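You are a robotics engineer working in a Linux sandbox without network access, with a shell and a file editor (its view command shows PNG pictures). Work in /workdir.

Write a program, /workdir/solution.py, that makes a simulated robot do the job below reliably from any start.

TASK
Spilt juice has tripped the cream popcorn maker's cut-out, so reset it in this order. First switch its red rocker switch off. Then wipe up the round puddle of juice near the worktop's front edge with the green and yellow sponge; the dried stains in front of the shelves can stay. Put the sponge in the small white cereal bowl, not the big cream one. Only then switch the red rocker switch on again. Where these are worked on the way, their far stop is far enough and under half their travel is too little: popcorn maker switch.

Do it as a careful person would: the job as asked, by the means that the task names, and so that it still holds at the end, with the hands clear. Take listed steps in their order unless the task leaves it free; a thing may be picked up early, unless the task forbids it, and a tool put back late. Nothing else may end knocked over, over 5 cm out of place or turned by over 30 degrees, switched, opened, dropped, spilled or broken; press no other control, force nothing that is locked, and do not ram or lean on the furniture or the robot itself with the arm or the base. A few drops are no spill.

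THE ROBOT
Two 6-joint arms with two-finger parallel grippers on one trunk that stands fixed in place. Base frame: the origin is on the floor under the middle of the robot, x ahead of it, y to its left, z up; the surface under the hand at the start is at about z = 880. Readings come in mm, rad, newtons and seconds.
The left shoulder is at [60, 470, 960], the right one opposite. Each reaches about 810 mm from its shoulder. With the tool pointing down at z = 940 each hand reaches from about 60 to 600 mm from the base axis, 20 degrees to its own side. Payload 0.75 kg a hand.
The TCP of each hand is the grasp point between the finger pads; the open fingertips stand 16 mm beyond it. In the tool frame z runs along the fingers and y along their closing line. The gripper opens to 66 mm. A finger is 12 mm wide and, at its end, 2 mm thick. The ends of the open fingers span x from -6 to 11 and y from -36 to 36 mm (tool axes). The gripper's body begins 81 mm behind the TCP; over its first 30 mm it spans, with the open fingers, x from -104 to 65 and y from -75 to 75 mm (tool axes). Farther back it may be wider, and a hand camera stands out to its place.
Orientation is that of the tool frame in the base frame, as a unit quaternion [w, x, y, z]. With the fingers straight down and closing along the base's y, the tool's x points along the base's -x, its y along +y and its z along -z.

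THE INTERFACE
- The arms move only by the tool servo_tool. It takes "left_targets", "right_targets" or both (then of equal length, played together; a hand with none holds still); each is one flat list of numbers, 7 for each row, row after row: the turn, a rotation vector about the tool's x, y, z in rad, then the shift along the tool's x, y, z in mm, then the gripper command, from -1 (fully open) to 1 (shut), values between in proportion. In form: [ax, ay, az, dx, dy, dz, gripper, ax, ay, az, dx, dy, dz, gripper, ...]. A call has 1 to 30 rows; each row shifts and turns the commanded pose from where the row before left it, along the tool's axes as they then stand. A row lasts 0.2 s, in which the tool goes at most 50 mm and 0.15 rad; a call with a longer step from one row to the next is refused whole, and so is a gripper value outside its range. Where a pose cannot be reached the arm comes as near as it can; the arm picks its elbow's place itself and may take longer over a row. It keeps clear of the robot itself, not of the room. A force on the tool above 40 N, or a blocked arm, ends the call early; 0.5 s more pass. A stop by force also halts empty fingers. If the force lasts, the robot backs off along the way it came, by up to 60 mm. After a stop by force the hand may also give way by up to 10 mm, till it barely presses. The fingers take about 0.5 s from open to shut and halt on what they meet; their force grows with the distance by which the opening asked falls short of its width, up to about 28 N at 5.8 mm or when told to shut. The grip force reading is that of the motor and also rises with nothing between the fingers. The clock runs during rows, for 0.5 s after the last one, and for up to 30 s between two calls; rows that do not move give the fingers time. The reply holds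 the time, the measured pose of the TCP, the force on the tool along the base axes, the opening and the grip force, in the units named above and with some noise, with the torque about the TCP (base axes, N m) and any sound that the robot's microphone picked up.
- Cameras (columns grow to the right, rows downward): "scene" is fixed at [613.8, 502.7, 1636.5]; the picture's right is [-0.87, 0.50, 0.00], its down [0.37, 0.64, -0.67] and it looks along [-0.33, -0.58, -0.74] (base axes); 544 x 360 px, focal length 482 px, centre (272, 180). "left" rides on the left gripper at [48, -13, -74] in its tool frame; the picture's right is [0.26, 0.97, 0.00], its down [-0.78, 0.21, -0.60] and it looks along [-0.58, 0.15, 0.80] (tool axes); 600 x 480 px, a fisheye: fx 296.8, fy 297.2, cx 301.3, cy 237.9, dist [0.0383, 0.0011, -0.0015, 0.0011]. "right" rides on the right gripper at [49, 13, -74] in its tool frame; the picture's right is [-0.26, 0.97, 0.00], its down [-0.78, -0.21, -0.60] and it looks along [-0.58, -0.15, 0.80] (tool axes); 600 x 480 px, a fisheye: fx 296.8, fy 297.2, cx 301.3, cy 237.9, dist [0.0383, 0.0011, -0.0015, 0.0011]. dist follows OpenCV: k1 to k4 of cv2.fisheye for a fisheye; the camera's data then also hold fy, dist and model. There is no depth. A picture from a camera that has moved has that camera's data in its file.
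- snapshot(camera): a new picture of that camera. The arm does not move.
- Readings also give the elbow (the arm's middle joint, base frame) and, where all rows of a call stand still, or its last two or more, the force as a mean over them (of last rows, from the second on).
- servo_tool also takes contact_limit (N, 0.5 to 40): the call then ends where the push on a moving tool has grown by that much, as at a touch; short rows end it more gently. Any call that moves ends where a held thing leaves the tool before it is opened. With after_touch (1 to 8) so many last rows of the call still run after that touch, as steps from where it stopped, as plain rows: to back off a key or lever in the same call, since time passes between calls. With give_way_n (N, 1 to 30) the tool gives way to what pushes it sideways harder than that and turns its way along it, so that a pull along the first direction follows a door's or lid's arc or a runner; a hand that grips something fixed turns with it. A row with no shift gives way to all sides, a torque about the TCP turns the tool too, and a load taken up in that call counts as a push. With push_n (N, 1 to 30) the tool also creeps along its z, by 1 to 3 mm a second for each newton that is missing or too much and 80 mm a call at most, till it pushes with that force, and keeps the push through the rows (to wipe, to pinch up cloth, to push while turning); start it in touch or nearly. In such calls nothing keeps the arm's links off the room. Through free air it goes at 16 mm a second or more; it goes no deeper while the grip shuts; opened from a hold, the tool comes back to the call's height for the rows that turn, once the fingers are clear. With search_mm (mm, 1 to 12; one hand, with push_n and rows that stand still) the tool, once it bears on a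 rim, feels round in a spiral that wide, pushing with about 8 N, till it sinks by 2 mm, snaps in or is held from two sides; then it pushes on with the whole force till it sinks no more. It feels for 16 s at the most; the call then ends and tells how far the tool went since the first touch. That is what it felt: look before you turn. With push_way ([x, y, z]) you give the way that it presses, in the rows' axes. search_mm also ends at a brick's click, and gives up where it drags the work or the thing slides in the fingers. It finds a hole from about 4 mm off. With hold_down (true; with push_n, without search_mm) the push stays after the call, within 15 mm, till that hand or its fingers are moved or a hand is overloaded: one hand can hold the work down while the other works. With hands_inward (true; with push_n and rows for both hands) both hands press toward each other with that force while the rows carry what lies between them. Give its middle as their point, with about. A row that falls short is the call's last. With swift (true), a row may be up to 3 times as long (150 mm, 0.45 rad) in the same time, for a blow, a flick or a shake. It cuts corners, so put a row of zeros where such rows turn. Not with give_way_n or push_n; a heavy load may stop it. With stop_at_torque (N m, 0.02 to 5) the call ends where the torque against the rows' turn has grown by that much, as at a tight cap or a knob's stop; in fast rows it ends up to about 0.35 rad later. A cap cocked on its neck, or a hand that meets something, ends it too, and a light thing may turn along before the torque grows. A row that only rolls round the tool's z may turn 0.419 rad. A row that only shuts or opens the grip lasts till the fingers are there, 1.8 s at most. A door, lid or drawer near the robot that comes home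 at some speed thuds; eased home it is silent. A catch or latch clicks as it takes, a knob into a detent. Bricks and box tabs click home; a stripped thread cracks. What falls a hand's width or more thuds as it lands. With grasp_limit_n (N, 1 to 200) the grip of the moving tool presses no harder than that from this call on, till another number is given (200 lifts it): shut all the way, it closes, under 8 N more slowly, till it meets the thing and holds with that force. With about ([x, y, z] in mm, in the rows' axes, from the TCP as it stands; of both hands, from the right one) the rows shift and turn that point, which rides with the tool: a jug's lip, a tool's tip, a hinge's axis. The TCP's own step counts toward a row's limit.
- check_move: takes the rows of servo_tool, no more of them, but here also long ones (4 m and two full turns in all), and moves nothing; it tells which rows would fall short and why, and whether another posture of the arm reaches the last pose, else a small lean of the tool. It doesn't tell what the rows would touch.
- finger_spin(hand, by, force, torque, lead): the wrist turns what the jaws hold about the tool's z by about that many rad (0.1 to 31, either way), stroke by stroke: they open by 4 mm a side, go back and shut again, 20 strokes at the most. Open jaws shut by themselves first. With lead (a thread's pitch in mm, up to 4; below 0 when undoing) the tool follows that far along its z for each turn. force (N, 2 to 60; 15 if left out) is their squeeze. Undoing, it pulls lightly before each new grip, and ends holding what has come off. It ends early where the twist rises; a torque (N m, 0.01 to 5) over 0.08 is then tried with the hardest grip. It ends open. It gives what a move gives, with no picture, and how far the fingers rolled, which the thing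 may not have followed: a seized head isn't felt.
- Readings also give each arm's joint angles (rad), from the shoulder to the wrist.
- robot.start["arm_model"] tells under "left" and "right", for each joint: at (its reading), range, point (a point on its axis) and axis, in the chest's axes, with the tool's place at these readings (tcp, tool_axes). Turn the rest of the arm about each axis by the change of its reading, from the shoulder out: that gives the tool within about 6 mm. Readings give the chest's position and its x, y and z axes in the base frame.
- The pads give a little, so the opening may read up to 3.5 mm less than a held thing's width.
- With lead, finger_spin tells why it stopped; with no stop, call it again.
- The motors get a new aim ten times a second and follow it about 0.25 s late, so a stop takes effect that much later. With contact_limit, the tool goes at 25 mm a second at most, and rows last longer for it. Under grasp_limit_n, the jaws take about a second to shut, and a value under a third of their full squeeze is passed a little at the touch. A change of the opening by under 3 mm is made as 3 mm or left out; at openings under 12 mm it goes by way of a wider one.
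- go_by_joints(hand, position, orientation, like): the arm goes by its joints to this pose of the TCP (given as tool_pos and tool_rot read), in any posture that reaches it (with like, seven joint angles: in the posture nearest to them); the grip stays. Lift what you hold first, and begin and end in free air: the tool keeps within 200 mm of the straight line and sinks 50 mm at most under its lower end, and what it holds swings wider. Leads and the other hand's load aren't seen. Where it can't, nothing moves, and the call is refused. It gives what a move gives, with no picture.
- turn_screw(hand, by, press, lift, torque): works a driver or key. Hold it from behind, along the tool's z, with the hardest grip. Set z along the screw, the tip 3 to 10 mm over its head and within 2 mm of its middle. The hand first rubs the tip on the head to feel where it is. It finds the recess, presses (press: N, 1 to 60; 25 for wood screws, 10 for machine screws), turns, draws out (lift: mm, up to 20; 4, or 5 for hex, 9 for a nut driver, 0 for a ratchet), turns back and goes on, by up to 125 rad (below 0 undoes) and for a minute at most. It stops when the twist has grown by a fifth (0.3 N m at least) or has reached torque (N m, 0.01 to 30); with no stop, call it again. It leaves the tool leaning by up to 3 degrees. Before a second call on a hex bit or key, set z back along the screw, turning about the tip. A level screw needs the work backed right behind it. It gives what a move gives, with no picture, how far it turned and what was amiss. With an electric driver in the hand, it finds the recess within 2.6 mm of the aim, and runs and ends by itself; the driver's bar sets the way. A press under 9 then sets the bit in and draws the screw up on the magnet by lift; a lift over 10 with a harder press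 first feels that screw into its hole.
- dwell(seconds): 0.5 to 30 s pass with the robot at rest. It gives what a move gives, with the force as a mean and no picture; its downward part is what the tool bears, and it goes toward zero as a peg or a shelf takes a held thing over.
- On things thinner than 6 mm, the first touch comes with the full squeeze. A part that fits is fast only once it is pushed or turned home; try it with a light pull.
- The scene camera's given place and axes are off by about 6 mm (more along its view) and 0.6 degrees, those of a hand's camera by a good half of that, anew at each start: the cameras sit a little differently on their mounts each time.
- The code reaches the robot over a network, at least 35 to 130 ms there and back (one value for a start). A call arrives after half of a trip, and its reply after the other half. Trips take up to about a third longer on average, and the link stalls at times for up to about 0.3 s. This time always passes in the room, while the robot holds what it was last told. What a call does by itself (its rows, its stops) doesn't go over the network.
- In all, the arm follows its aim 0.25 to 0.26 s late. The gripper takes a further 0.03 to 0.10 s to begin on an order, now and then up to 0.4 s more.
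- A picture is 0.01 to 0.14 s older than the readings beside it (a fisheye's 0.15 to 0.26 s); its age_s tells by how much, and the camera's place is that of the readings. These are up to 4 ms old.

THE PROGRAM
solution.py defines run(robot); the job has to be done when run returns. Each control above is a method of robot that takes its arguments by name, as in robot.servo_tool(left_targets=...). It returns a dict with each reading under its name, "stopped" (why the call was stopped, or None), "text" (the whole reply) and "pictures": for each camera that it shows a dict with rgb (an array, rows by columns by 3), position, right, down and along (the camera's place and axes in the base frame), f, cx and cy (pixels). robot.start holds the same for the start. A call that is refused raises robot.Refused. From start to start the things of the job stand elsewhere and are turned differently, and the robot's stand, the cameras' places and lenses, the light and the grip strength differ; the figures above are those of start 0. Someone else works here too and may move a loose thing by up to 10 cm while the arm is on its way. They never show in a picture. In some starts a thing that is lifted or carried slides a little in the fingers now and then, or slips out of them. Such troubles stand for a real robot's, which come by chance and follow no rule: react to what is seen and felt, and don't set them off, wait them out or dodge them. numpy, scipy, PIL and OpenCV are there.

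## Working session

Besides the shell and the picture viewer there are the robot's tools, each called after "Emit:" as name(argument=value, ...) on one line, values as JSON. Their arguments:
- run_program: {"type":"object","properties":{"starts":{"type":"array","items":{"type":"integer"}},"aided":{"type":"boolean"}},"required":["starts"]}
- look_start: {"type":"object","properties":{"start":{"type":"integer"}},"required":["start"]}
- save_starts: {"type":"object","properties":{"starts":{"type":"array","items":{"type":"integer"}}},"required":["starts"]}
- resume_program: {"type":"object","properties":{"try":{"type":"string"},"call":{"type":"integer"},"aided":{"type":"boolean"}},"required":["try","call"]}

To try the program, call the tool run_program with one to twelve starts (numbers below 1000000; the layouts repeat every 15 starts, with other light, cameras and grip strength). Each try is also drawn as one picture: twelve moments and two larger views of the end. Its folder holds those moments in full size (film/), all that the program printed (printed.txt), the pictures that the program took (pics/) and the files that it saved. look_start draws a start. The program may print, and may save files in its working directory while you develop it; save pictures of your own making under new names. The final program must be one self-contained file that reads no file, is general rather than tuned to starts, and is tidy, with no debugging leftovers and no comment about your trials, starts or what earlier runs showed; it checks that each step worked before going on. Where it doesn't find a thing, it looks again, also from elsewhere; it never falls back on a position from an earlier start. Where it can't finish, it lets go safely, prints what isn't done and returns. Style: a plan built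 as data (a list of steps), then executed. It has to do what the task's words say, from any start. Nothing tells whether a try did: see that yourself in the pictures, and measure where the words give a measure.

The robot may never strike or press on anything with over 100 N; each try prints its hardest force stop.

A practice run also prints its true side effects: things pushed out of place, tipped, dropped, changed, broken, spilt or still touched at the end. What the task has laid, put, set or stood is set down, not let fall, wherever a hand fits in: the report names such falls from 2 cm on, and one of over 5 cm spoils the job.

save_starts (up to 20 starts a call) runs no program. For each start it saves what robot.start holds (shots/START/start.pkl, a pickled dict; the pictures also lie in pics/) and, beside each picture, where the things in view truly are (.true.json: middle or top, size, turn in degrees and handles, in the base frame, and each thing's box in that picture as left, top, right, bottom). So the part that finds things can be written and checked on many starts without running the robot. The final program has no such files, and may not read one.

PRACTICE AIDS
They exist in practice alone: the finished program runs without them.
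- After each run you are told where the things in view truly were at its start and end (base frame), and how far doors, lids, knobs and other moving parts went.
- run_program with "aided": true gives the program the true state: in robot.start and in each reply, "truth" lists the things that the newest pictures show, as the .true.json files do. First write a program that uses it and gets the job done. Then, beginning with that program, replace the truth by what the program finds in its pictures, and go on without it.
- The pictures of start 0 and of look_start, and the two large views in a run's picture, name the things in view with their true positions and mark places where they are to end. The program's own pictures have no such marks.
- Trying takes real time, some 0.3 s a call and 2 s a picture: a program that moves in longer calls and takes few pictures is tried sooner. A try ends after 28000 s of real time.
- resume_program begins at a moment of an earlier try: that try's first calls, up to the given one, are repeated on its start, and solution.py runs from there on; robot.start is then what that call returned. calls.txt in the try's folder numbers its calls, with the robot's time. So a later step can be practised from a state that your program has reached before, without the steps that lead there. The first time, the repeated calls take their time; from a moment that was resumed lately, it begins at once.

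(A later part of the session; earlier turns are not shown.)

View /tmp/a.png

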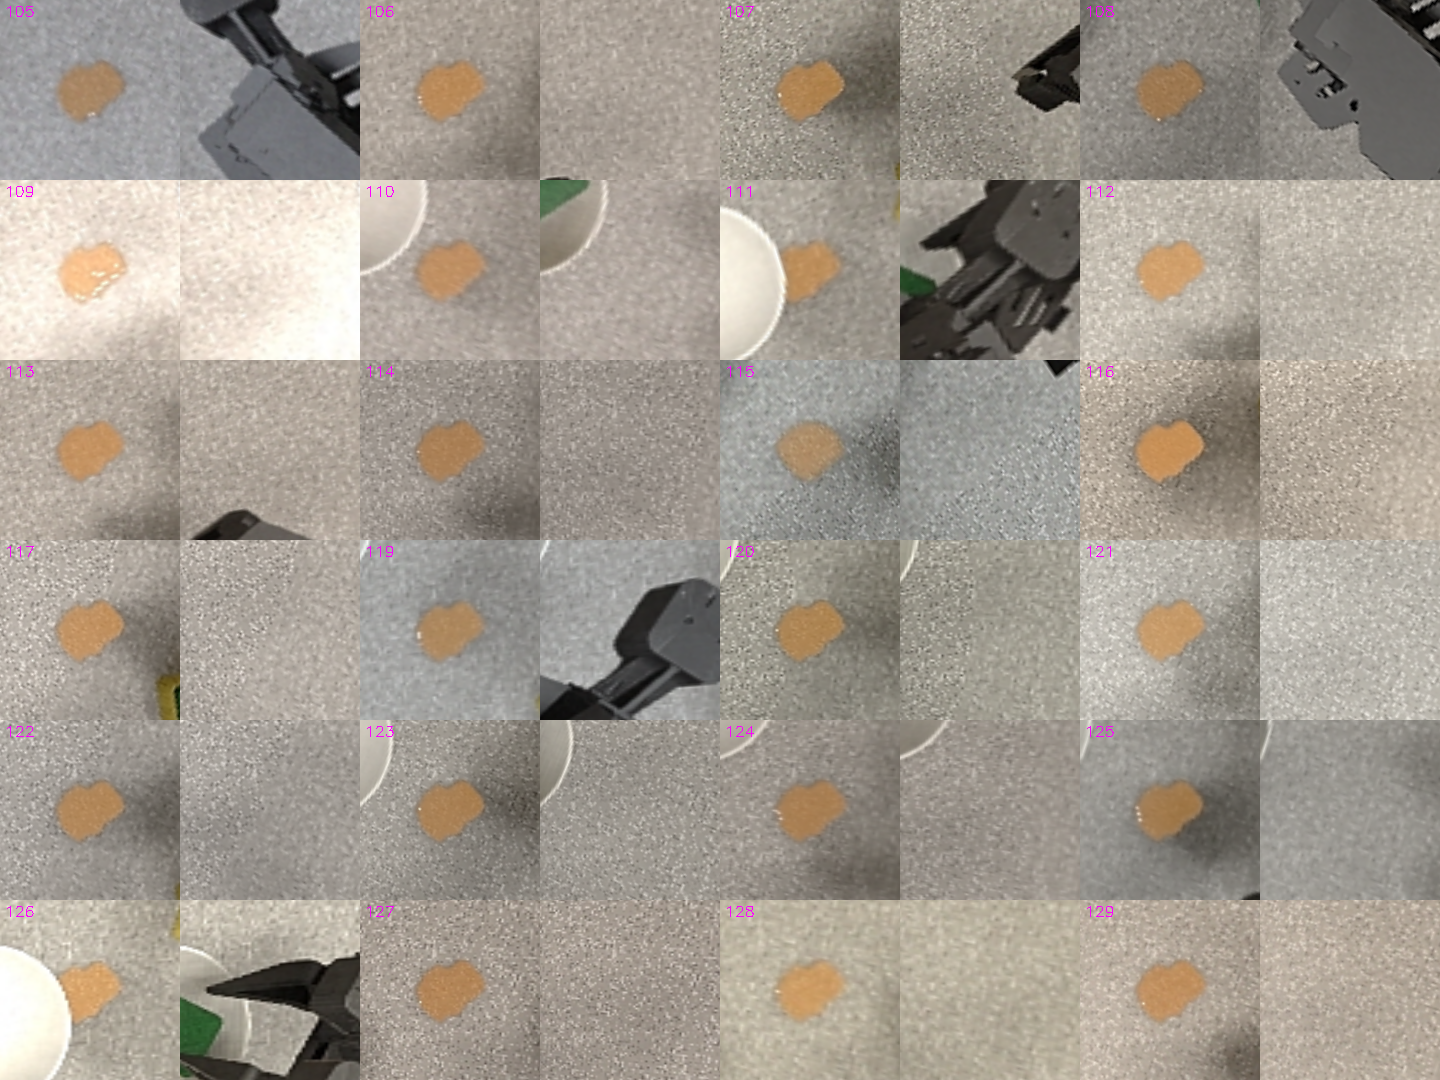

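```bash
cd /workdir/w && cat build.sh && ./build.sh && wc -l /workdir/solution.py && python3 -c "import ast;ast.parse(open('/workdir/solution.py').read())" && sed -n 1,420p /workdir/solution.py
```

```text
#!/bin/bash
cd /workdir/w/src; cat p[0-9]_*.py > ../../solution.py; for f in "$@"; do cat $f.py >> ../../solution.py; done; python3 -m py_compile ../../solution.py && wc -l ../../solution.py
1391 ../../solution.py
1391 /workdir/solution.py
"""Resets the popcorn maker: switch off, wipe up the puddle, sponge into the cereal bowl, switch on.

PLAN, at the end of the file, lists the steps; each has an action and a check by camera, and is
tried again till the check holds. Things are found by colour and by fitting their outlines to the
pictures. The soft joints leave a hand some way off its readings, so the fingers are lined up
with the switch, the sponge and the bowl by the hand's own camera.

Lengths are in mm, angles in rad, and places in the base frame unless told otherwise.
"""

import itertools
from collections import namedtuple

import cv2
import numpy as np
from scipy.optimize import least_squares
from scipy.spatial.transform import Rotation

# --------------------------------------------------------------------------- geometry and pictures

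UP = np.array([0.0, 0.0, 1.0])
LEVEL = 1 - UP                                         # keeps a vector's level part


def turn(rotvec):
    return Rotation.from_rotvec(rotvec).as_matrix()


def unit(v):
    return v / np.linalg.norm(v, axis=-1, keepdims=True)


def heading(yaw):
    return np.array([np.cos(yaw), np.sin(yaw), 0.0])


def distances(points, place):
    """Distances as seen from above."""
    return np.linalg.norm(points[..., :2] - place[:2], axis=-1)


def crossing(sights):
    """The point nearest to these lines of sight, each given by two points on it."""
    across = [np.eye(3) - np.outer(way, way) for way in (unit(spot - eye) for eye, spot in sights)]
    return np.linalg.solve(sum(across), sum(part @ eye for part, (eye, _) in zip(across, sights)))


class View:
    """One picture, with its camera's lens and place.

    The camera's place is already set right for `lean`; it may still be turned about `hinge` by some `doubt` radians.
    """

    def __init__(self, picture):
        self.raw = picture["rgb"].astype(np.float32)
        self.pos = np.array(picture["position"], float)
        axes = np.array([picture["right"], picture["down"], picture["along"]], float).T
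        self.axes = Rotation.from_matrix(axes).as_matrix()
        self.focal = np.array([picture["f"], picture.get("fy", picture["f"])])
        self.centre = np.array([picture["cx"], picture["cy"]])
        self.dist = picture["dist"] if picture.get("model") == "fisheye" else None
        self.hinge, self.lean, self.doubt = self.pos, np.eye(3), 0.003
        self.rgb = self._balanced()
        self.grey = self.rgb.mean(axis=2)

    def _balanced(self):
        """Scales the colours so that the grey worktop reads about (1, 1, 1)."""
        pixels = cv2.blur(self.raw, (5, 5))[::4, ::4].reshape(-1, 3)
        level = pixels.mean(axis=1)
        plain = (level > 0.5 * np.percentile(level, 85)) & (np.ptp(pixels, axis=1) < 0.3 * level)
        return self.raw / np.median(pixels[plain] if plain.any() else pixels + 1, axis=0)

    def ride_on(self, tcp, lean):
        """Marks the camera as a hand's, whose attitude is read with this lean."""
        self.hinge, self.lean, self.doubt = tcp, lean, 0.06
        self.pos, self.axes = tcp + (self.pos - tcp) @ lean, lean.T @ self.axes

    def _stretch(self, angle):
        return 1 + sum(k * angle ** (2 * i + 2) for i, k in enumerate(self.dist))

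    def project(self, points):
        q = (np.asarray(points, float) - self.pos) @ self.axes
        if self.dist is None:
            return q[..., :2] / np.maximum(q[..., 2:], 1e-3) * self.focal + self.centre
        radius = np.maximum(np.linalg.norm(q[..., :2], axis=-1, keepdims=True), 1e-9)
        angle = np.arctan2(radius, q[..., 2:])
        return q[..., :2] / radius * angle * self._stretch(angle) * self.focal + self.centre

    def rays(self, pixels):
        xy = (np.asarray(pixels, float) - self.centre) / self.focal
        radius = np.maximum(np.linalg.norm(xy, axis=-1, keepdims=True), 1e-9)
        angle = np.arctan(radius)
        if self.dist is not None:
            for _ in range(10):
                angle = radius / self._stretch(angle)
        return np.concatenate([xy / radius * np.sin(angle), np.cos(angle)], axis=-1) @ self.axes.T

    def on_level(self, pixels, z):
        """Where the pixels' rays meet the level plane at height z."""
        rays = self.rays(pixels)
        return self.pos + rays * (z - self.pos[2]) / np.minimum(rays[..., 2:], -1e-3)

    def sample(self, image, pixels):
        """The image's values at these pixels; NaN outside the picture."""
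        flat = np.clip(pixels, -1e4, 1e4).astype(np.float32).reshape(-1, pixels.shape[-2], 2)
        values = cv2.remap(image.astype(np.float32), flat, None, cv2.INTER_LINEAR,
                           borderMode=cv2.BORDER_CONSTANT, borderValue=(np.nan,) * 4)
        return values.reshape(pixels.shape[:-1] + image.shape[2:])


def fit_outline(view, parts, start, spread, reaches, spots=None):
    """Fits a model's outlines, and the camera's lean, to the edges in the picture.

    Each part is (image, least step, outline): the image falls off across that outline,
    and outline(parameters, eye) gives points on it and, beside each, a point a little
    outside. `spots` is (pixels, points(parameters, eye)) for marks already found.
    Returns the parameters, the lean (the turn that takes the camera's true attitude
    to the one read) and the share of each outline that lies on an edge.
    """
    start, spread = np.r_[start, 0.0, 0.0], np.r_[spread, view.doubt, view.doubt]

    def pixels_of(model, p):
        lean = turn([p[-2], p[-1], 0])
        points = np.array(model(p[:-2], view.hinge + (view.pos - view.hinge) @ lean))
        return view.project(view.hinge + (points - view.hinge) @ lean.T)

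    def misfits(p):
        return [((pixels_of(outline, p)[0] - edges) * normals).sum(axis=1) for outline, edges, normals in found]

    def cost(p):
        off = np.nan_to_num(np.concatenate([[0.0], *misfits(p)])) / slack
        marks = 2 * (pixels_of(spots[1], p) - spots[0]).ravel() if spots else []
        return np.r_[0.5 * np.sign(off) * np.sqrt(np.log1p(off ** 2)), marks, (p - start) / spread]

    best = start
    for reach in reaches:
        found, slack = [], max(0.7, reach / 3)
        for image, least_step, outline in parts if reach else []:
            pixels, beside = pixels_of(outline, best)
            normals = edge_normals(pixels, beside - pixels)
            found.append((outline, nearest_edges(view, image, pixels, normals, reach, least_step), normals))
        best = least_squares(cost, best, x_scale=spread, max_nfev=25).x
    shares = [float(np.mean(np.abs(misfit) < 1.5)) for misfit in misfits(best)]
    return best[:-2], view.lean @ turn([best[-2], best[-1], 0]), shares


def nearest_edges(view, image, pixels, normals, reach, least_step):
    """Where the image falls off most within `reach` along each normal; NaN where it doesn't."""
    offsets = np.arange(-reach - 1.5, reach + 1.6, 0.25)
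    profile = view.sample(image, pixels[:, None] + normals[:, None] * offsets[:, None])
    fall, offsets = np.nan_to_num(profile[:, :-12] - profile[:, 12:]), offsets[6:-6]
    top, peak = fall.max(axis=1), offsets[fall.argmax(axis=1)]
    weight = np.maximum(fall - 0.6 * top[:, None], 1e-9) * (np.abs(offsets - peak[:, None]) < 2.5)
    shift = np.where(top > least_step, weight @ offsets / weight.sum(axis=1), np.nan)
    return pixels + normals * shift[:, None]


def edge_normals(pixels, outward):
    """Unit normals of a chain of pixels, on the side that `outward` points to."""
    ahead, behind = np.roll(pixels, -1, axis=0) - pixels, pixels - np.roll(pixels, 1, axis=0)
    nearer = np.linalg.norm(ahead, axis=1) < np.linalg.norm(behind, axis=1)
    normals = unit(np.where(nearer[:, None], ahead, behind)[:, ::-1] * [1, -1] + 1e-9)
    return normals * np.sign((normals * outward).sum(axis=1, keepdims=True))


# --------------------------------------------------------------------------- the things

WORKTOP = 880.0
AREA = np.array([[160.0, -460.0], [800.0, 460.0]])     # the part of the worktop within the arms' reach
CELL = 2.0                                             # grain of the top-down maps

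SPONGE = np.array([90.0, 60.0, 32.0])
SPONGE_CORNER, SCOURER = 6.0, 8.0
BOWL_RADIUS, BOWL_HEIGHT = 75.0, 68.0
RING_GRID = CELL * np.mgrid[-48:49, -48:49]            # a patch of map that holds the bowl
RING_RADII = np.hypot(*RING_GRID) + 1e-6
TIP_NEAR, TIP_FAR, TIP_END = 9.3, -0.4, 16.0           # a fingertip's corners (tool x) and end (tool z)
OPENING = 66.0
SWITCH_HEIGHT = 51.0
ROCKER_TILT, MARK = np.radians(12), 7.5                # tilt at either stop; the O's and I's distance from the middle
ROCKER = np.array([27.7, 17.9, 7.0])                   # length, width, and its face's distance from the pivot
BEZEL = np.array([34.8, 24.6, 8.0, 3.2])               # length, width, depth, and its face's distance from the pivot


def top_down(view, image, z):
    """The image as a map of the level plane at height z; NaN where it shows nothing."""
    x, y = np.meshgrid(*[np.arange(lo, hi, CELL) for lo, hi in AREA.T], indexing="ij")
    points = np.stack([x, y, np.full_like(x, z)], axis=-1)
    values = view.sample(image, view.project(points))
    rays = unit(points - view.pos)
    values[(rays @ view.axes[:, 2] < 0.45) | (rays[..., 2] > -0.12)] = np.nan
    return values, points


def robot_mask(view):
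    """Black parts of the picture: the fingers, the arms and the lens's rim."""
    smooth = cv2.GaussianBlur(view.rgb, (0, 0), 1.5)
    black = (smooth.max(axis=2) < 0.36) & (np.ptp(smooth, axis=2) < 0.05 + 0.2 * smooth.mean(axis=2))
    black = cv2.morphologyEx(black.astype(np.uint8), cv2.MORPH_OPEN, np.ones((5, 5)))
    return cv2.dilate(black, np.ones((7, 7))) > 0


def unhidden(view, image):
    return np.where(robot_mask(view), np.nan, image)


def greenness(view):
    red, green, blue = cv2.split(cv2.GaussianBlur(view.rgb, (0, 0), 0.6))
    return np.clip((green - np.maximum(red, blue)) / (green + 0.08) / 0.25, 0, 1)


def yellowness(view):
    red, green, blue = cv2.split(cv2.GaussianBlur(view.rgb, (0, 0), 0.6))
    yellow = np.clip(((green - blue) / (green + 0.08) - 0.15) / 0.3, 0, 1)
    return yellow * np.clip((0.17 - np.abs(np.log((red + 0.02) / (green + 0.02)) - 0.05)) / 0.06 + 1, 0, 1)


def fingertip_outline(camera_side):
    """The open fingertips' outline in the tool frame, as the hand's camera sees it."""
    points, beside = [], []
    for side in (-1, 1):
        upper, lower = (0.39, 0.18) if side == camera_side else (0.31, 0.22)
        near, far = (np.array([x, side * OPENING / 2, TIP_END]) for x in (TIP_NEAR, TIP_FAR))
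        for start, along, out in ((near, [16 * upper, 0, -16], [1, 0, 0]), (near, far - near, [0, 0, 1]),
                                  (far, [-16 * lower, 0, -16], [-1, 0, 0])):
            edge = start + np.outer(np.linspace(0.15, 0.85, 10), along)
            points.append(edge)
            beside.append(edge + 0.5 * np.array(out))
    return np.concatenate(points), np.concatenate(beside)


def find_fingertips(view, tcp, attitude):
    """How far (tool axes) the open fingertips appear from where the readings put them, or None."""
    points, beside = fingertip_outline(np.sign((view.pos - tcp) @ attitude[:, 1]))

    def outline(shift, eye=None):
        return tcp + (points + shift) @ attitude.T, tcp + (beside + shift) @ attitude.T

    dark = -np.clip(cv2.GaussianBlur(view.rgb.max(axis=2), (0, 0), 0.6), 0.15, 1.0)
    pixels, outer = (view.project(p) for p in outline(np.zeros(3)))
    normals = edge_normals(pixels, outer - pixels)
    shifts = np.array(list(itertools.product(np.arange(-12, 12.1, 1.5), repeat=3)))
    tries = view.project(outline(shifts[:, None])[0])
    contrast = view.sample(dark, tries - 3 * normals) - view.sample(dark, tries + 3 * normals)
    start = shifts[np.clip(np.nan_to_num(contrast), -0.4, 0.4).mean(axis=1).argmax()]
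    shift, _, (share,) = fit_outline(view, [(dark, 0.1, outline)], start, [5, 5, 5], (5, 3, 2))
    return shift if share > 0.7 else None


def rounded_rectangle(length, width, radius, count=96):
    """Points round a rectangle with round corners, and their outward normals."""
    half = np.array([length, width]) / 2 - radius
    corners = half * np.array([[1, 1], [-1, 1], [-1, -1], [1, -1], [1, 1]])
    angles = [np.linspace(i, i + 1, 9) * np.pi / 2 for i in range(4)] + [np.array([2 * np.pi])]
    chain = np.concatenate([c + radius * np.c_[np.cos(a), np.sin(a)] for c, a in zip(corners, angles)])
    run = np.r_[0, np.cumsum(np.linalg.norm(np.diff(chain, axis=0), axis=1))]
    at = np.linspace(0, run[-1], count, endpoint=False)
    points = np.c_[np.interp(at, run, chain[:, 0]), np.interp(at, run, chain[:, 1])]
    normals = unit(points - np.clip(points, -half, half))
    return np.c_[points, np.zeros(count)], np.c_[normals, np.zeros(count)]


def slab_outline(eye, rim, normals, face, axes, depth):
    """The outline of a slab with this face (its z points out of the face), as seen from `eye`."""
    points, outward = face + rim @ axes.T, normals @ axes.T
    side_seen = ((eye - points) * outward).sum(axis=1) > 0
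    points = points - np.outer(side_seen * depth, axes[:, 2])
    return points, points + 0.5 * np.where(side_seen[:, None], -axes[:, 2], outward)


def patches(mask, grain):
    """The connected parts of a map, rid of gaps and specks of under `grain` cells."""
    disc = cv2.getStructuringElement(cv2.MORPH_ELLIPSE, (grain, grain))
    mask = cv2.morphologyEx(cv2.morphologyEx(mask.astype(np.uint8), cv2.MORPH_CLOSE, disc), cv2.MORPH_OPEN, disc)
    count, labels = cv2.connectedComponents(mask)
    return [labels == label for label in range(1, count)]


def peak(score):
    return np.unravel_index(score.argmax(), score.shape)


def widened(mask, mm):
    return cv2.distanceTransform((~mask).astype(np.uint8), cv2.DIST_L2, 3) <= mm / CELL


def spot_sponge(view):
    """About where the sponge is, however it lies: a solid green or green and yellow patch of its size; or None."""
    (green, points), (yellow, _) = (top_down(view, unhidden(view, colour(view)), WORKTOP + SPONGE[2])
                                    for colour in (greenness, yellowness))
    green, coloured = green > 0.45, green + yellow > 0.4
    found = []
    for patch in patches(coloured, 5):
        patch &= widened(patch & green, 60)
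        if not 2000 < patch.sum() * CELL ** 2 < 14000 or (patch & green).sum() * CELL ** 2 < 120:
            continue
        hull = cv2.contourArea(cv2.convexHull(np.argwhere(patch).astype(np.int32)))
        if (patch & coloured).sum() > 0.8 * hull:
            found.append(points[patch])
    return max(found, key=len).mean(axis=0) if found else None


def match_sponge(view, colour, near):
    """The place and turn at which a sponge's top fits this colour best, within a hand's length of `near`."""
    values, points = top_down(view, unhidden(view, 2 * colour - 1), WORKTOP + SPONGE[2])
    values = np.nan_to_num(values)
    u, v = np.meshgrid(*[np.arange(-34, 35) * CELL] * 2, indexing="ij")
    best = (-np.inf, None, None)
    for yaw in np.radians(np.arange(0, 180, 6)):
        out = np.maximum(np.abs(u * np.cos(yaw) + v * np.sin(yaw)) - SPONGE[0] / 2,
                         np.abs(v * np.cos(yaw) - u * np.sin(yaw)) - SPONGE[1] / 2)
        inner, ring = (out < 0).astype(np.float32), ((out > 0) & (out < 12)).astype(np.float32)
        score = (cv2.filter2D(values, -1, inner) - 1.5 * cv2.filter2D(np.maximum(values, 0), -1, ring)) / inner.sum()
        score[distances(points, near) > 130] = -np.inf
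        at = peak(score)
        best = max(best, (score[at], points[at], yaw), key=lambda b: b[0])
    return best


def fit_sponge(view, top, yaw, green_up, reach):
    """Fits the outline of the sponge's upper layer, from this guess on."""
    rim, normals = rounded_rectangle(SPONGE[0], SPONGE[1], SPONGE_CORNER)
    red, green, blue = cv2.split(cv2.GaussianBlur(view.rgb, (0, 0), 0.7))
    tint, depth = (green - red, SCOURER) if green_up else (red - blue, SPONGE[2] - SCOURER)

    def outline(p, eye=view.pos):
        return slab_outline(eye, rim, normals, p[:3], turn(p[3] * UP), depth)

    tint = unhidden(view, tint)
    p, lean, (share,) = fit_outline(view, [(tint, 0.05, outline)], [*top, yaw], [30, 30, 4, 0.3],
                                    (reach, reach, reach / 2, 4, 4, 2, 2))
    in_sight = np.isfinite(view.sample(tint, view.project(outline(p)[0]))).mean()
    return {"top": p[:3], "yaw": p[3], "green_up": green_up, "lean": lean, "share": share, "in_sight": in_sight}


def find_sponge(view, near):
    """The sponge lying flat near there, either side up: its top's middle, its yaw and the camera's lean; or None."""
    for green_up, colour in ((True, greenness), (False, yellowness)):
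        score, top, yaw = match_sponge(view, colour(view), near)
        if score > 0.25:
            found = fit_sponge(view, top, yaw, green_up, np.clip(3000 / np.linalg.norm(top - view.pos), 5, 30))
            if found["share"] > max(0.55, 0.87 * found["in_sight"]):
                return found
    return None


def follow_sponge(view, last):
    """The sponge as `find_sponge` gives it, when it was seen just before and the fingers may hide or dent it."""
    found = fit_sponge(view, last["top"], last["yaw"], last["green_up"], 16)
    return found if found["share"] > 0.6 else find_sponge(view, last["top"])


def sponge_colour(view):
    return np.maximum(greenness(view), yellowness(view))


def sponge_shape(view):
    """The pixels within the outline of the largest sponge-coloured patch."""
    mask, shape = (sponge_colour(view) > 0.3).astype(np.uint8), np.zeros(view.grey.shape, np.uint8)
    contours = cv2.findContours(mask, cv2.RETR_EXTERNAL, cv2.CHAIN_APPROX_SIMPLE)[0]
    if contours:
        cv2.fillConvexPoly(shape, cv2.convexHull(max(contours, key=cv2.contourArea)), 1)
    return shape > 0


def juice_map(view):
    """A top-down map of the worktop: 1 where it is juice-coloured, 0 where not, NaN where hidden or burnt out."""
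    red, green, blue = cv2.split(cv2.GaussianBlur(view.rgb, (0, 0), 0.8) + 0.02)
    warm, pale = np.log(red / green), np.log(green / blue)
    juice = (warm > 0.1) & (pale > 0.13) & (pale > 0.5 * warm) & (pale < 2.8 * warm) & (red > 0.5)
    burnt_out = cv2.GaussianBlur(view.raw[..., 0], (0, 0), 1.5) > 250
    return top_down(view, unhidden(view, np.where(burnt_out & ~juice, np.nan, juice)), WORKTOP)


def find_puddle(view):
    """The fullest round, even, bright patch of juice colour on the bare worktop, or None."""
    juice, points = juice_map(view)
    colours, _ = top_down(view, cv2.GaussianBlur(view.rgb, (0, 0), 1.0), WORKTOP)
    bare = (np.ptp(colours, axis=2) < 0.2 * colours.mean(axis=2)) & (colours.mean(axis=2) > 0.45)
    found = []
    for patch in patches(juice > 0.5, 7):
        ring = widened(patch, 18) & ~widened(patch, 6)
        spots, red = points[patch], colours[patch][:, 0]
        area = len(spots) * CELL ** 2
        if not 1200 < area < 8000 or np.nanmedian(red) < 0.85 or np.nanstd(red) > 0.1 * np.nanmean(red):
            continue
        radius = np.linalg.norm(spots - spots.mean(axis=0), axis=1).max()
        roundness = area / (np.pi * radius ** 2)
        if roundness > 0.5 and bare[ring].mean() > 0.6:
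            found.append({"middle": spots.mean(axis=0), "radius": radius, "score": area * roundness})
    return max(found, key=lambda f: f["score"], default=None)


def whiteness(view):
    smooth = cv2.GaussianBlur(view.rgb, (0, 0), 1.5)
    colourless = np.ptp(smooth, axis=2) < 0.14 * smooth.mean(axis=2)
    burnt_out = cv2.GaussianBlur(view.raw, (0, 0), 1.5).min(axis=2) > 244
    return np.maximum(np.clip((smooth.mean(axis=2) - 0.9) / 0.3, 0, 1) * colourless, burnt_out)


def colourless(view):
    """The grey picture, NaN where it shows the robot or something coloured."""
    coloured = (np.ptp(view.rgb, axis=2) > 0.3 * view.grey + 0.05) | (greenness(view) > 0.3)
    return unhidden(view, np.where(coloured, np.nan, view.grey))


def fit_rim(view, guess, least_step):
    """Fits the bowl's rim from this guess on: its middle, the share of it on an edge and the share in sight."""
    grey, circle = colourless(view), np.array([heading(a) for a in np.linspace(0, 2 * np.pi, 90, endpoint=False)])

    def outline(p, eye=None):
        return p[:3] + p[3] * circle, p[:3] + (p[3] + 0.5) * circle

    reach = np.clip(2500 / np.linalg.norm(guess - view.pos), 3, 16)
    p, _, (share,) = fit_outline(view, [(grey, least_step, outline)], [*guess, BOWL_RADIUS], [30, 30, 3, 1],
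                                 (reach, reach / 2, 2, 2))
    in_sight = np.isfinite(view.sample(grey, view.project(outline(p)[0]))).mean()
    return p[:3], share * (abs(p[3] - BOWL_RADIUS) < 7), in_sight
```

```bash
sed -n 420,900p /workdir/solution.py
```

```text
def rim_maps(view):
    """Maps at the rim's height: how well a ring of its size round each place falls off outward, and stands out."""
    plan, points = top_down(view, cv2.GaussianBlur(colourless(view), (3, 3), 0.7), WORKTOP + BOWL_HEIGHT)
    slope = np.nan_to_num(np.gradient(cv2.GaussianBlur(plan, (5, 5), 1.0)))
    slope = slope / (np.linalg.norm(slope, axis=0) + 0.02)
    ring = np.exp(-0.5 * ((RING_RADII - BOWL_RADIUS) / 3) ** 2)
    outward = ring / ring.sum() * RING_GRID / RING_RADII
    edge = -1.5 * sum(cv2.filter2D(part, -1, weights) for part, weights in zip(slope, outward))
    total, seen = (cv2.GaussianBlur(layer, (0, 0), 3) for layer in (np.nan_to_num(plan), 1.0 * np.isfinite(plan)))
    brighter = np.nan_to_num(np.clip(plan - total / (seen + 1e-6), -0.15, 0.15))
    rings = [np.exp(-0.5 * ((RING_RADII - BOWL_RADIUS - more) / 1.5) ** 2) for more in (-8, -5, -2, 1, 4)]
    return edge, np.max([cv2.filter2D(brighter, -1, ring / ring.sum()) for ring in rings], axis=0), points


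def find_bowl(view, posts):
    """The middle of the small white bowl's rim, clear of these posts (x, y, top, radius); or None."""
    edge, _, points = rim_maps(view)
    white, _ = top_down(view, unhidden(view, whiteness(view) - 0.4), WORKTOP + BOWL_HEIGHT)
    inner = 1.0 * (RING_RADII < BOWL_RADIUS - 5)
    score = edge + cv2.filter2D(np.nan_to_num(white), -1, inner / inner.sum())
    for post in posts:
        score[distances(points, post) < post[3] + BOWL_RADIUS / 2] = -np.inf
    for _ in range(3):
        at = peak(score)
        rim, share, _ = fit_rim(view, points[at], 0.04)
        if share > 0.7 and share + edge[at] > 1.27:
            return rim
        score[distances(points, points[at]) < BOWL_RADIUS] = -np.inf
    return None


def find_bowl_near(view, place):
    """Near that place, from well above, past the hand and the sponge: the middle of the bowl's rim, or None."""
    if view.pos[2] < WORKTOP + BOWL_HEIGHT + 55:
        return None
    *scores, points = rim_maps(view)
    guesses = [points[peak(np.where(distances(points, place) < 135, score, -np.inf))] for score in scores]
    rim, share, in_sight = max((fit_rim(view, guess, 0.1) for guess in guesses), key=lambda fit: fit[1])
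    return rim if share > max(0.24, 0.6 * in_sight) else None


def share_in_bowl(view, rim):
    """The share of the sponge that shows inside the bowl's rim, or None if it isn't over the bowl."""
    colour, points = top_down(view, unhidden(view, sponge_colour(view)), WORKTOP + BOWL_HEIGHT)
    inside, about = ((colour[distances(points, rim) < BOWL_RADIUS + more] > 0.5).sum() for more in (0, 35))
    return inside / about if inside * CELL ** 2 > 0.35 * SPONGE[0] * SPONGE[1] else None


def rocker_axes(yaw, tilt):
    """Up along the rocker's face, across it and out of it; the switch is pressed along `yaw`."""
    return turn(yaw * UP) @ turn([0, tilt, 0]) @ np.array([[0, 0, -1], [0, 1, 0], [1, 0, 0]], float)


def red_patches(view):
    """Rocker-sized red patches at about the switch's height, the likeliest first: (place, contour)."""
    red, green, blue = cv2.split(cv2.GaussianBlur(view.rgb, (0, 0), 0.7))
    ratio = np.where(view.raw[..., 0] > 250, 1.35, 1.8)
    mask = ((red > ratio * green) & (red > 1.8 * blue) & (red > 0.25)).astype(np.uint8)
    found = []
    for contour in cv2.findContours(cv2.morphologyEx(mask, cv2.MORPH_CLOSE, np.ones((3, 3))),
                                    cv2.RETR_EXTERNAL, cv2.CHAIN_APPROX_NONE)[0]:
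        rays = view.rays(contour[:, 0])
        ray = unit(rays.mean(axis=0))
        width = np.ptp(rays @ unit(np.cross(ray, UP)))
        if len(contour) < 12 or width < 1e-3:
            continue
        distance = 1.15 * ROCKER[1] / width
        if ray[2] < -0.45:
            by_size, distance = distance, (WORKTOP + SWITCH_HEIGHT - view.pos[2]) / ray[2]
            misfit = abs(np.log(by_size / distance)) / 0.5
        else:
            misfit = abs(view.pos[2] + ray[2] * distance - WORKTOP - SWITCH_HEIGHT) / (15 + 0.15 * distance)
        place = view.pos + ray * distance
        if misfit < 1 and np.all(place[:2] > AREA[0]) and np.all(place[:2] < AREA[1]):
            found.append((misfit, place, contour))
    return [(place, contour) for _, place, contour in sorted(found, key=lambda f: f[0])]


def rough_switch(view):
    """From afar, by a hand's camera: about where the rocker is, or None."""
    found = [] if view.dist is None else red_patches(view)
    if not found:
        return None
    x, y, _ = found[0][0]
    return {"pivot": np.array([x + ROCKER[2], y, WORKTOP + SWITCH_HEIGHT]), "yaw": 0.0}


def rocker_marks(view, contour):
    """The pixels of the white O (below) and I (above) on a red patch, or None."""
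    face = cv2.fillConvexPoly(np.zeros(view.grey.shape, np.uint8), cv2.convexHull(contour), 1)
    face = cv2.erode(face, np.ones((3, 3))) > 0
    blue = cv2.GaussianBlur(view.rgb[..., 2], (0, 0), 0.6)
    if face.sum() < 60:
        return None
    dull, bright = np.percentile(blue[face], [40, 98])
    white = face & (blue > 0.6 * dull + 0.4 * bright)
    count, _, stats, middles = cv2.connectedComponentsWithStats(white.astype(np.uint8))
    compact = [i for i in range(1, count) if stats[i, 2] < 2.0 * stats[i, 3] and stats[i, 4] > 0.01 * face.sum()]
    marks = middles[sorted(compact, key=lambda i: -stats[i, 4])[:2]]
    return marks[np.argsort(view.rays(marks)[:, 2])] if len(marks) == 2 else None


def beyond_upper_mark(contour, marks):
    """How much red shows beyond the I, in O-to-I distances. Seen from above it is more when the I end sticks out."""
    span = marks[1] - marks[0]
    along, across = ((contour[:, 0] - marks[1]) @ np.array([span, [-span[1], span[0]]]).T / (span @ span)).T
    return along[np.abs(across) < 0.15].max(initial=0)


def find_switch(view, yaw=0.0):
    """From close by: the rocker's pivot, the yaw along which it is pressed and whether it is on; or None."""
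    red, green, _ = cv2.split(cv2.GaussianBlur(view.rgb, (0, 0), 0.5))
    bezel_rim, rocker_rim = rounded_rectangle(*BEZEL[:2], 3.0, 48), rounded_rectangle(*ROCKER[:2], 1.5, 48)

    def bezel(p, eye):
        axes = rocker_axes(p[3], 0)
        return slab_outline(eye, *bezel_rim, p[:3] + axes @ [1.0, 0, BEZEL[3]], axes, BEZEL[2])

    def rocker(p, eye):
        axes = rocker_axes(p[3], p[4])
        depth = ROCKER[2] - BEZEL[3] - rocker_rim[0][:, 0] * np.tan(p[4])
        return slab_outline(eye, *rocker_rim, p[:3] + ROCKER[2] * axes[:, 2], axes, depth)

    def marks(p, eye):
        return p[:3] + np.array([[-MARK, 0, ROCKER[2]], [MARK, 0, ROCKER[2]]]) @ rocker_axes(p[3], p[4]).T

    for place, contour in red_patches(view):
        pixels = rocker_marks(view, contour)
        if pixels is None:
            continue
        fits = []
        for tilt in (-ROCKER_TILT, ROCKER_TILT):
            start = [*(place + ROCKER[2] * heading(yaw))[:2], WORKTOP + SWITCH_HEIGHT, yaw, tilt]
            fits.append(fit_outline(view, [(-red, 0.12, bezel), (red - green, 0.12, rocker)], start,
                                    [30, 30, 2, 0.25, 0.15], (0, 5, 3, 2, 2), (pixels, marks)))
        p, lean, shares = max(fits, key=lambda f: sum(f[2]))
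        if min(shares) > 0.55:
            return {"pivot": p[:3], "yaw": p[3], "lean": lean, "on": beyond_upper_mark(contour, pixels) < 0.69}
    return None


# --------------------------------------------------------------------------- the arms

STILL = np.zeros(6)
GRIP_LIMIT = 9.0
LEAST_SQUEEZE = 1.2                                    # resting fingers that press less hold nothing
SLACK = 0.05                                           # the angle by which friction lets the shoulder trail, both ways
WRIST = 200.0                                          # from the wrist's centre to the TCP
STRETCH = 590.0                                        # the farthest that the wrist is sent from the shoulder
FINGER = np.array([[4, 2, 8, 8], [4, 9, -15, 15],      # a shut finger and the hand's body, as balls: x, y, z, radius
                   [14, 15, -42, 17], [-8, 15, -42, 17]], float)
BODY = np.array([[0, 48, -95, 34], [0, -48, -95, 34], [0, 0, -100, 38], [0, 0, -150, 38], [0, 0, -200, 45],
                 [52, 0, -76, 20], [-88, 0, -120, 36]], float)


class Setback(Exception):
    """Something went wrong that another try may put right."""


def attitude(yaw, tilt):
    """The fingers pointing down, then swung by `tilt` toward the heading `yaw`; they close across it."""
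    return turn(yaw * UP) @ turn([0, -tilt, 0]) @ np.diag([-1.0, 1.0, -1.0])


def wrapped(angle):
    return (angle + np.pi) % (2 * np.pi) - np.pi


def clearance(balls, posts):
    """The least gap between balls (x, y, z, radius) and upright posts (x, y, top, radius)."""
    balls, posts = np.asarray(balls)[:, None], np.asarray(posts)[None]
    aside = np.linalg.norm(balls[..., :2] - posts[..., :2], axis=2) - posts[..., 3]
    above = balls[..., 2] - posts[..., 2]
    apart = np.hypot(np.maximum(aside, 0), np.maximum(above, 0)) + np.minimum(np.maximum(aside, above), 0)
    return (apart - balls[..., 3]).min()


def hand_balls(tcp, axes, opening=OPENING):
    """The hand as balls; the first two are the fingertips."""
    fingers = (FINGER + [0, opening / 2, 0, 0])[:, None] * [[1, 1, 1, 1], [1, -1, 1, 1]]
    balls = np.r_[fingers.reshape(-1, 4), BODY]
    return np.c_[tcp + balls[:, :3] @ axes.T, balls[:, 3]]


def line(start, end, pace):
    """Poses on the straight way, at most `pace` mm apart, with a soft start and end."""
    shift, twist = end[0] - start[0], Rotation.from_matrix(start[1].T @ end[1]).as_rotvec()
    count = int(np.ceil(max(np.linalg.norm(shift) / pace, np.linalg.norm(twist) / 0.11, 1)))
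    shares = np.r_[(np.arange(count) + 0.5) / count, 1]
    return [(start[0] + share * shift, start[1] @ turn(share * twist)) for share in shares]


class Arm:
    """One arm with its gripper and camera. Moves go from the measured pose, so each mends the last one's error."""

    def __init__(self, robot, side):
        self.robot, self.side = robot, side
        self.sign = 1.0 if side == "left" else -1.0
        self.shoulder = np.array([60.0, self.sign * 470.0, 960.0])
        self.opening = OPENING                         # as asked of the fingers
        self.mount_error = None                        # of the camera, in the tool frame
        self.lean = np.eye(3)                          # takes the hand's true attitude to the one read
        self.hold = None                               # how it holds the sponge
        self._read(robot.start)

    def _read(self, reply):
        self.tcp = np.array(reply[f"{self.side}_tool_pos"], float)
        self.axes = Rotation.from_quat(np.roll(reply[f"{self.side}_tool_rot"], -1)).as_matrix()
        self.gap, self.squeeze = reply[f"{self.side}_finger_gap"], reply[f"{self.side}_finger_force"]
        self.joints = [float(angle) for angle in reply[f"{self.side}_joint angles"]]

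    def bearing(self, place):
        return np.arctan2(place[1] - self.shoulder[1], place[0] - self.shoulder[0])

    def spare_reach(self, tcp, axes):
        return STRETCH - np.linalg.norm(tcp - WRIST * axes[:, 2] - self.shoulder)

    def within_reach(self, tcp, axes):
        """The TCP drawn back, at the same height, as far as the arm needs."""
        wrist = tcp - WRIST * axes[:, 2] - self.shoulder
        beyond = np.hypot(*wrist[:2]) - np.sqrt(STRETCH ** 2 - wrist[2] ** 2)
        return tcp - max(beyond, 0) * unit(wrist * LEVEL)

    def send(self, rows, **options):
        """Plays the rows; tells whether to their end. Foam that gives in the grip can end them as a slip would."""
        grip = 1 - 2 * self.opening / OPENING
        for first in range(0, len(rows), 30):
            flat = [float(value) for row in rows[first:first + 30] for value in (*row, grip)]
            reply = self.robot.servo_tool(**{f"{self.side}_targets": flat}, **options)
            self._read(reply)
            if self.hold and self.squeeze < LEAST_SQUEEZE:
                self.hold = None
                raise Setback("the sponge slipped out of the fingers")
            if reply["stopped"] and "left the tool" not in reply["stopped"]:
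                raise Setback(f"the {self.side} arm {reply['stopped']}")
            if reply["stopped"]:
                return False
        return True

    def follow(self, poses):
        path = [(self.tcp, self.axes), *poses]
        return self.send([np.r_[Rotation.from_matrix(axes.T @ next_axes).as_rotvec(), (next_tcp - tcp) @ axes]
                          for (tcp, axes), (next_tcp, next_axes) in zip(path, path[1:])])

    def nudge(self, shift, swing=(0, 0, 0), point=(0, 0, 0)):
        """Slowly shifts a point of the tool and swings the tool about it, with no detour for the joints' friction."""
        count = int(max(np.linalg.norm(shift) / 4, np.linalg.norm(swing) / 0.025)) + 1
        steps = [(share, turn(share * np.array(swing)) @ self.axes) for share in np.arange(1, count + 1) / count]
        self.follow([(self.tcp + share * shift + (self.axes - axes) @ point, axes) for share, axes in steps])

    def rub(self, steps, force):
        """Presses down with this force and keeps it up through the steps."""
        rows = [STILL] * 4 + [np.r_[0, 0, 0, step @ self.axes] for step in steps]
        self.send(rows, push_n=force, push_way=[float(part) for part in -UP @ self.axes])

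    def raised(self, pose, share):
        """The pose with the whole arm swung up about the shoulder by this share of the joint's slack."""
        tcp, axes = pose
        swing = turn(share * SLACK * unit(np.cross(tcp - WRIST * axes[:, 2] - self.shoulder, UP)))
        return self.shoulder + swing @ (tcp - self.shoulder), swing @ axes

    def go_through(self, poses):
        """Passes the poses a little high and then lets down, so that the sticky shoulder never leaves it low."""
        high = [self.raised(pose, 1) for pose in [(self.tcp, self.axes), *poses]]
        return self.follow(high + [self.raised(poses[-1], share) for share in (0.6, 0.25, 0)])

    def move(self, tcp, axes=None, pace=28.0):
        axes = self.axes if axes is None else axes
        aim = (self.within_reach(np.asarray(tcp, float), axes), axes)
        if not any(self.go_through(line((self.tcp, self.axes), aim, pace)) for _ in range(5)):
            raise Setback("the sponge keeps sliding in the fingers")

    def settle(self, tcp, axes, within=3.0, pace=28.0):
        """Moves, and moves again while the soft joints leave the tool off its aim."""
        for _ in range(4):
            self.move(tcp, axes, pace)
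            if np.linalg.norm(self.within_reach(tcp, axes) - self.tcp) < within:
                return

    def run_up(self, tcp, axes, way):
        """Backs off and comes in along `way`, so that the joints' friction always ends up on the same side."""
        back = (tcp - 25 * way, axes)
        self.go_through([*line((self.tcp, self.axes), back, 15), *line(back, (tcp, axes), 9)])

    def open_to(self, opening):
        self.opening = opening
        if abs(self.gap - opening) > 2:
            for _ in range(6):
                if self.send([STILL] * 3, grasp_limit_n=GRIP_LIMIT):
                    return

    def withdraw(self):
        self.move(self.tcp + 60 * UP, pace=10)
        self.open_to(OPENING)

    def look(self):
        """A picture from the hand's camera, placed by where the fingertips truly are."""
        self._read(self.robot.dwell(seconds=0.5))
        view = View(self.robot.snapshot(camera=self.side)["pictures"][self.side])
        if self.mount_error is None and self.gap > OPENING - 1:
            self.mount_error = find_fingertips(view, self.tcp, self.axes)
        if self.mount_error is not None:
            view.pos = view.pos - self.axes @ self.mount_error
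        view.ride_on(self.tcp, self.lean)
        return view

    def inspect(self, place, distance, yaw, tilt):
        """Points the fingers at a place from this distance, takes a picture and parks."""
        axes = attitude(yaw, tilt)
        self.move(place - distance * axes[:, 2], axes)
        view = self.look()
        self.park()
        return view

    def untwist(self):
        """Rolls the forearm back if the wrist has flipped over, which leaves it at a joint's end."""
        if abs(self.joints[4]) > np.pi / 2:
            orientation = np.roll(Rotation.from_matrix(self.axes).as_quat(), 1)
            posture = [*self.joints[:4], 0.0, abs(self.joints[5]), 0.0]
            self._read(self.robot.go_by_joints(hand=self.side, position=self.tcp.tolist(),
                                               orientation=orientation.tolist(), like=posture))

    def park(self):
        """Goes up and back to the arm's own side, looking at the middle of the worktop."""
        rest = np.array([290, self.sign * 240, WORKTOP + 240])
        if self.tcp[2] < WORKTOP + 130:
            self.move([*self.tcp[:2], WORKTOP + 150])
        if self.sign * self.tcp[1] > 400:
            for y in (self.tcp[1], self.sign * 340):
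                self.move([220, y, WORKTOP + 240], attitude(0.0, np.radians(10)))
        if np.linalg.norm(self.tcp - rest) > 15:
            self.move(rest, attitude(-self.sign * np.radians(35), np.radians(25)))
        self.untwist()


# --------------------------------------------------------------------------- the job

ROLL = np.radians(11)                    # of the hand as it goes down round the sponge, one finger first
PUSH_DEPTH, GRIP_DEPTH = 7.0, 16.0       # of that finger's tip under the sponge's top
HOLD_HEIGHT = 18.0                       # of the fingertips' middle over the sponge's underside
SQUEEZED = 45.0                          # the opening that holds the sponge
LAST_GAP = 9.0                           # left under the sponge at release, so that it slides out of the fingers
PINNINGS = ((18, 0), (30, 0), (22, 1), (22, -1), (34, 0))      # depth in a clinging sponge; the finger to rock on
ROCK = np.radians(25)
SPRING = 10.0                            # pressed farther than this, the sponge slides up between the fingers
WIPE_RADIUS, DRAG = 24.0, 80.0
DROP = 20.0                              # the area of a drop of juice
BOWL_REST = 23.0                         # height of the sponge's underside as it lies in the bowl
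BOWL_PLAY = 15.0                         # how far off the middle it still passes the rim
IN_BOWL = 0.7                            # the least share of it that then shows inside the rim
TILTS, STEEP = np.radians(np.arange(0, 51, 5)), np.radians(36)
ENOUGH = 25.0                            # more room or spare reach than this is no better
CRAMPED = -15.0                          # the least ease at which a hand is sent
VEER = np.radians(10)                    # a pressing right hand gives way to the left
KEEP_OUT = {                             # upright posts: x and y from the maker's middle, height, radius
    "maker": (0, 0, 300, 75), "hood": (0, 70, 300, 50), "dispenser": (-180, -310, 400, 80), "jar": (-98, 430, 100, 33)}

Grasp = namedtuple("Grasp", "yaw tilt side fingertip")     # side and fingertip: of the finger that goes first
Hold = namedtuple("Hold", "yaw tilt sag")                  # sag: by how much the TCP reads high
Press = namedtuple("Press", "aim climb tilt depth")        # up the rocker; slope of the way; of the hand; past touch
PRESSES = {False: Press(-14.5, np.radians(-15), np.radians(50), 11.0),
           True: Press(13.0, np.radians(8), np.radians(72), 12.0)}


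def holding_pose(bottom, yaw, tilt):
    """The TCP and true attitude of a hand that holds the sponge with its underside's middle at `bottom`."""
    axes = attitude(yaw, tilt)
    return bottom + HOLD_HEIGHT * UP - axes @ [(TIP_NEAR + TIP_FAR) / 2, 0, TIP_END], axes


def first_found(finder, views):
    return next((found for found in map(finder, views) if found is not None), None)


def on_worktop(place, height=0.0):
    return np.array([place[0], place[1], WORKTOP + height])


class Job:
    """What is known of the worktop, and the steps of the job with their checks."""

    def __init__(self, robot):
        self.robot = robot
        self.right, self.left = Arm(robot, "right"), Arm(robot, "left")
        self.arms = (self.right, self.left)
        self.ways = list(itertools.product(self.arms, TILTS))      # of holding the sponge
        self.switch = self.sponge = self.puddle = self.bowl = None
        self.juice, self.wipes = None, 0               # where to wipe next; how often it was wiped
        self.scene_error = np.zeros(3)                 # of the fixed camera's given place

    def other(self, arm):
        return self.left if arm is self.right else self.right

    def holder(self):
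        return next((arm for arm in self.arms if arm.hold), None)

    def nearest_first(self, place):
        return sorted(self.arms, key=lambda arm: distances(arm.shoulder, place))

    # ---- looking

    def scene(self):
        view = View(self.robot.snapshot(camera="scene")["pictures"]["scene"])
        view.pos = view.hinge = view.pos - self.scene_error
        return view

    def glances(self, arms):
        """Pictures from the fixed camera and from these hands, as they stand."""
        yield self.scene()
        for arm in arms:
            yield arm.look()

    def views(self, arms):
        """Glances and then, if more are asked for, pictures from other places."""
        yield from self.glances(arms)
        for (x, y), arm in itertools.product([(380, 40), (520, 140), (330, 230)], arms):
            if not self.holder():
                place = on_worktop([x, arm.sign * y])
                yield arm.inspect(place, 270, 0.6 * arm.bearing(place), np.radians(25 + (x - 380) / 10))

    def close_views(self, place):
        """Pictures of this place from close by, taken by the free hands."""
        for swing, arm in itertools.product(np.radians([0, 25]), self.nearest_first(place)):
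            if not arm.hold:
                yield arm.inspect(place, 170, arm.bearing(place) + arm.sign * swing, np.radians(30))

    def search(self, name, finder, views):
        found = first_found(finder, views)
        if found is None:
            raise Setback(f"the {name} is not to be seen")
        return found

    def locate_switch(self):
        self.switch = self.search("switch", rough_switch, self.views([self.right]))

    def locate_sponge(self):
        """Finds the sponge; if it isn't lying flat with room for a hand, drags it free and looks again."""
        for swing in np.radians([0, -40, 40, -40]):
            for arm in self.arms:
                arm.park()
            spot = self.search("sponge", spot_sponge, self.views(self.arms))
            views = itertools.chain(self.glances([]), self.close_views(spot))
            found = first_found(lambda view: find_sponge(view, spot), views)
            if found:
                self.sponge = found
                if max(self.at_sponge(*way)[0] for way in self.ways) > CRAMPED:
                    return
            self.drag_free(spot, swing)
        raise Setback("the sponge won't lie flat in the open")

    def place_sponge(self, near):
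        """The middle of the sponge, however it stands or leans: where the sights from two places cross."""
        sights = []
        for view in itertools.chain(self.glances([]), self.close_views(near)):
            spot = spot_sponge(view)
            if spot is not None:
                sights.append((view.pos, spot))
            if len(sights) == 2:
                return crossing(sights)
        raise Setback("the sponge is not to be seen from two places")

    def locate_bowl(self):
        views = self.views([self.left, self.right])
        self.bowl = self.search("cereal bowl", lambda view: find_bowl(view, self.fixtures()), views)

    def track_bowl(self):
        """Takes the bowl's new place if the fixed camera shows that someone has moved it."""
        rim = find_bowl(self.scene(), self.fixtures())
        if rim is not None and distances(rim, self.bowl) > 30:
            self.bowl = rim

    def see_bowl(self, view):
        """Takes the bowl's place from a hand's picture, or else the fixed camera's; returns the one that shows it.

        Where both show it, the fixed camera's place is corrected so that it agrees with the hand.
        """
        scene = self.scene()
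        by_hand, by_scene = find_bowl_near(view, self.bowl), find_bowl_near(scene, self.bowl)
        if by_scene is not None and (by_hand is None or distances(by_scene, by_hand) > 30):
            self.bowl = by_scene
```

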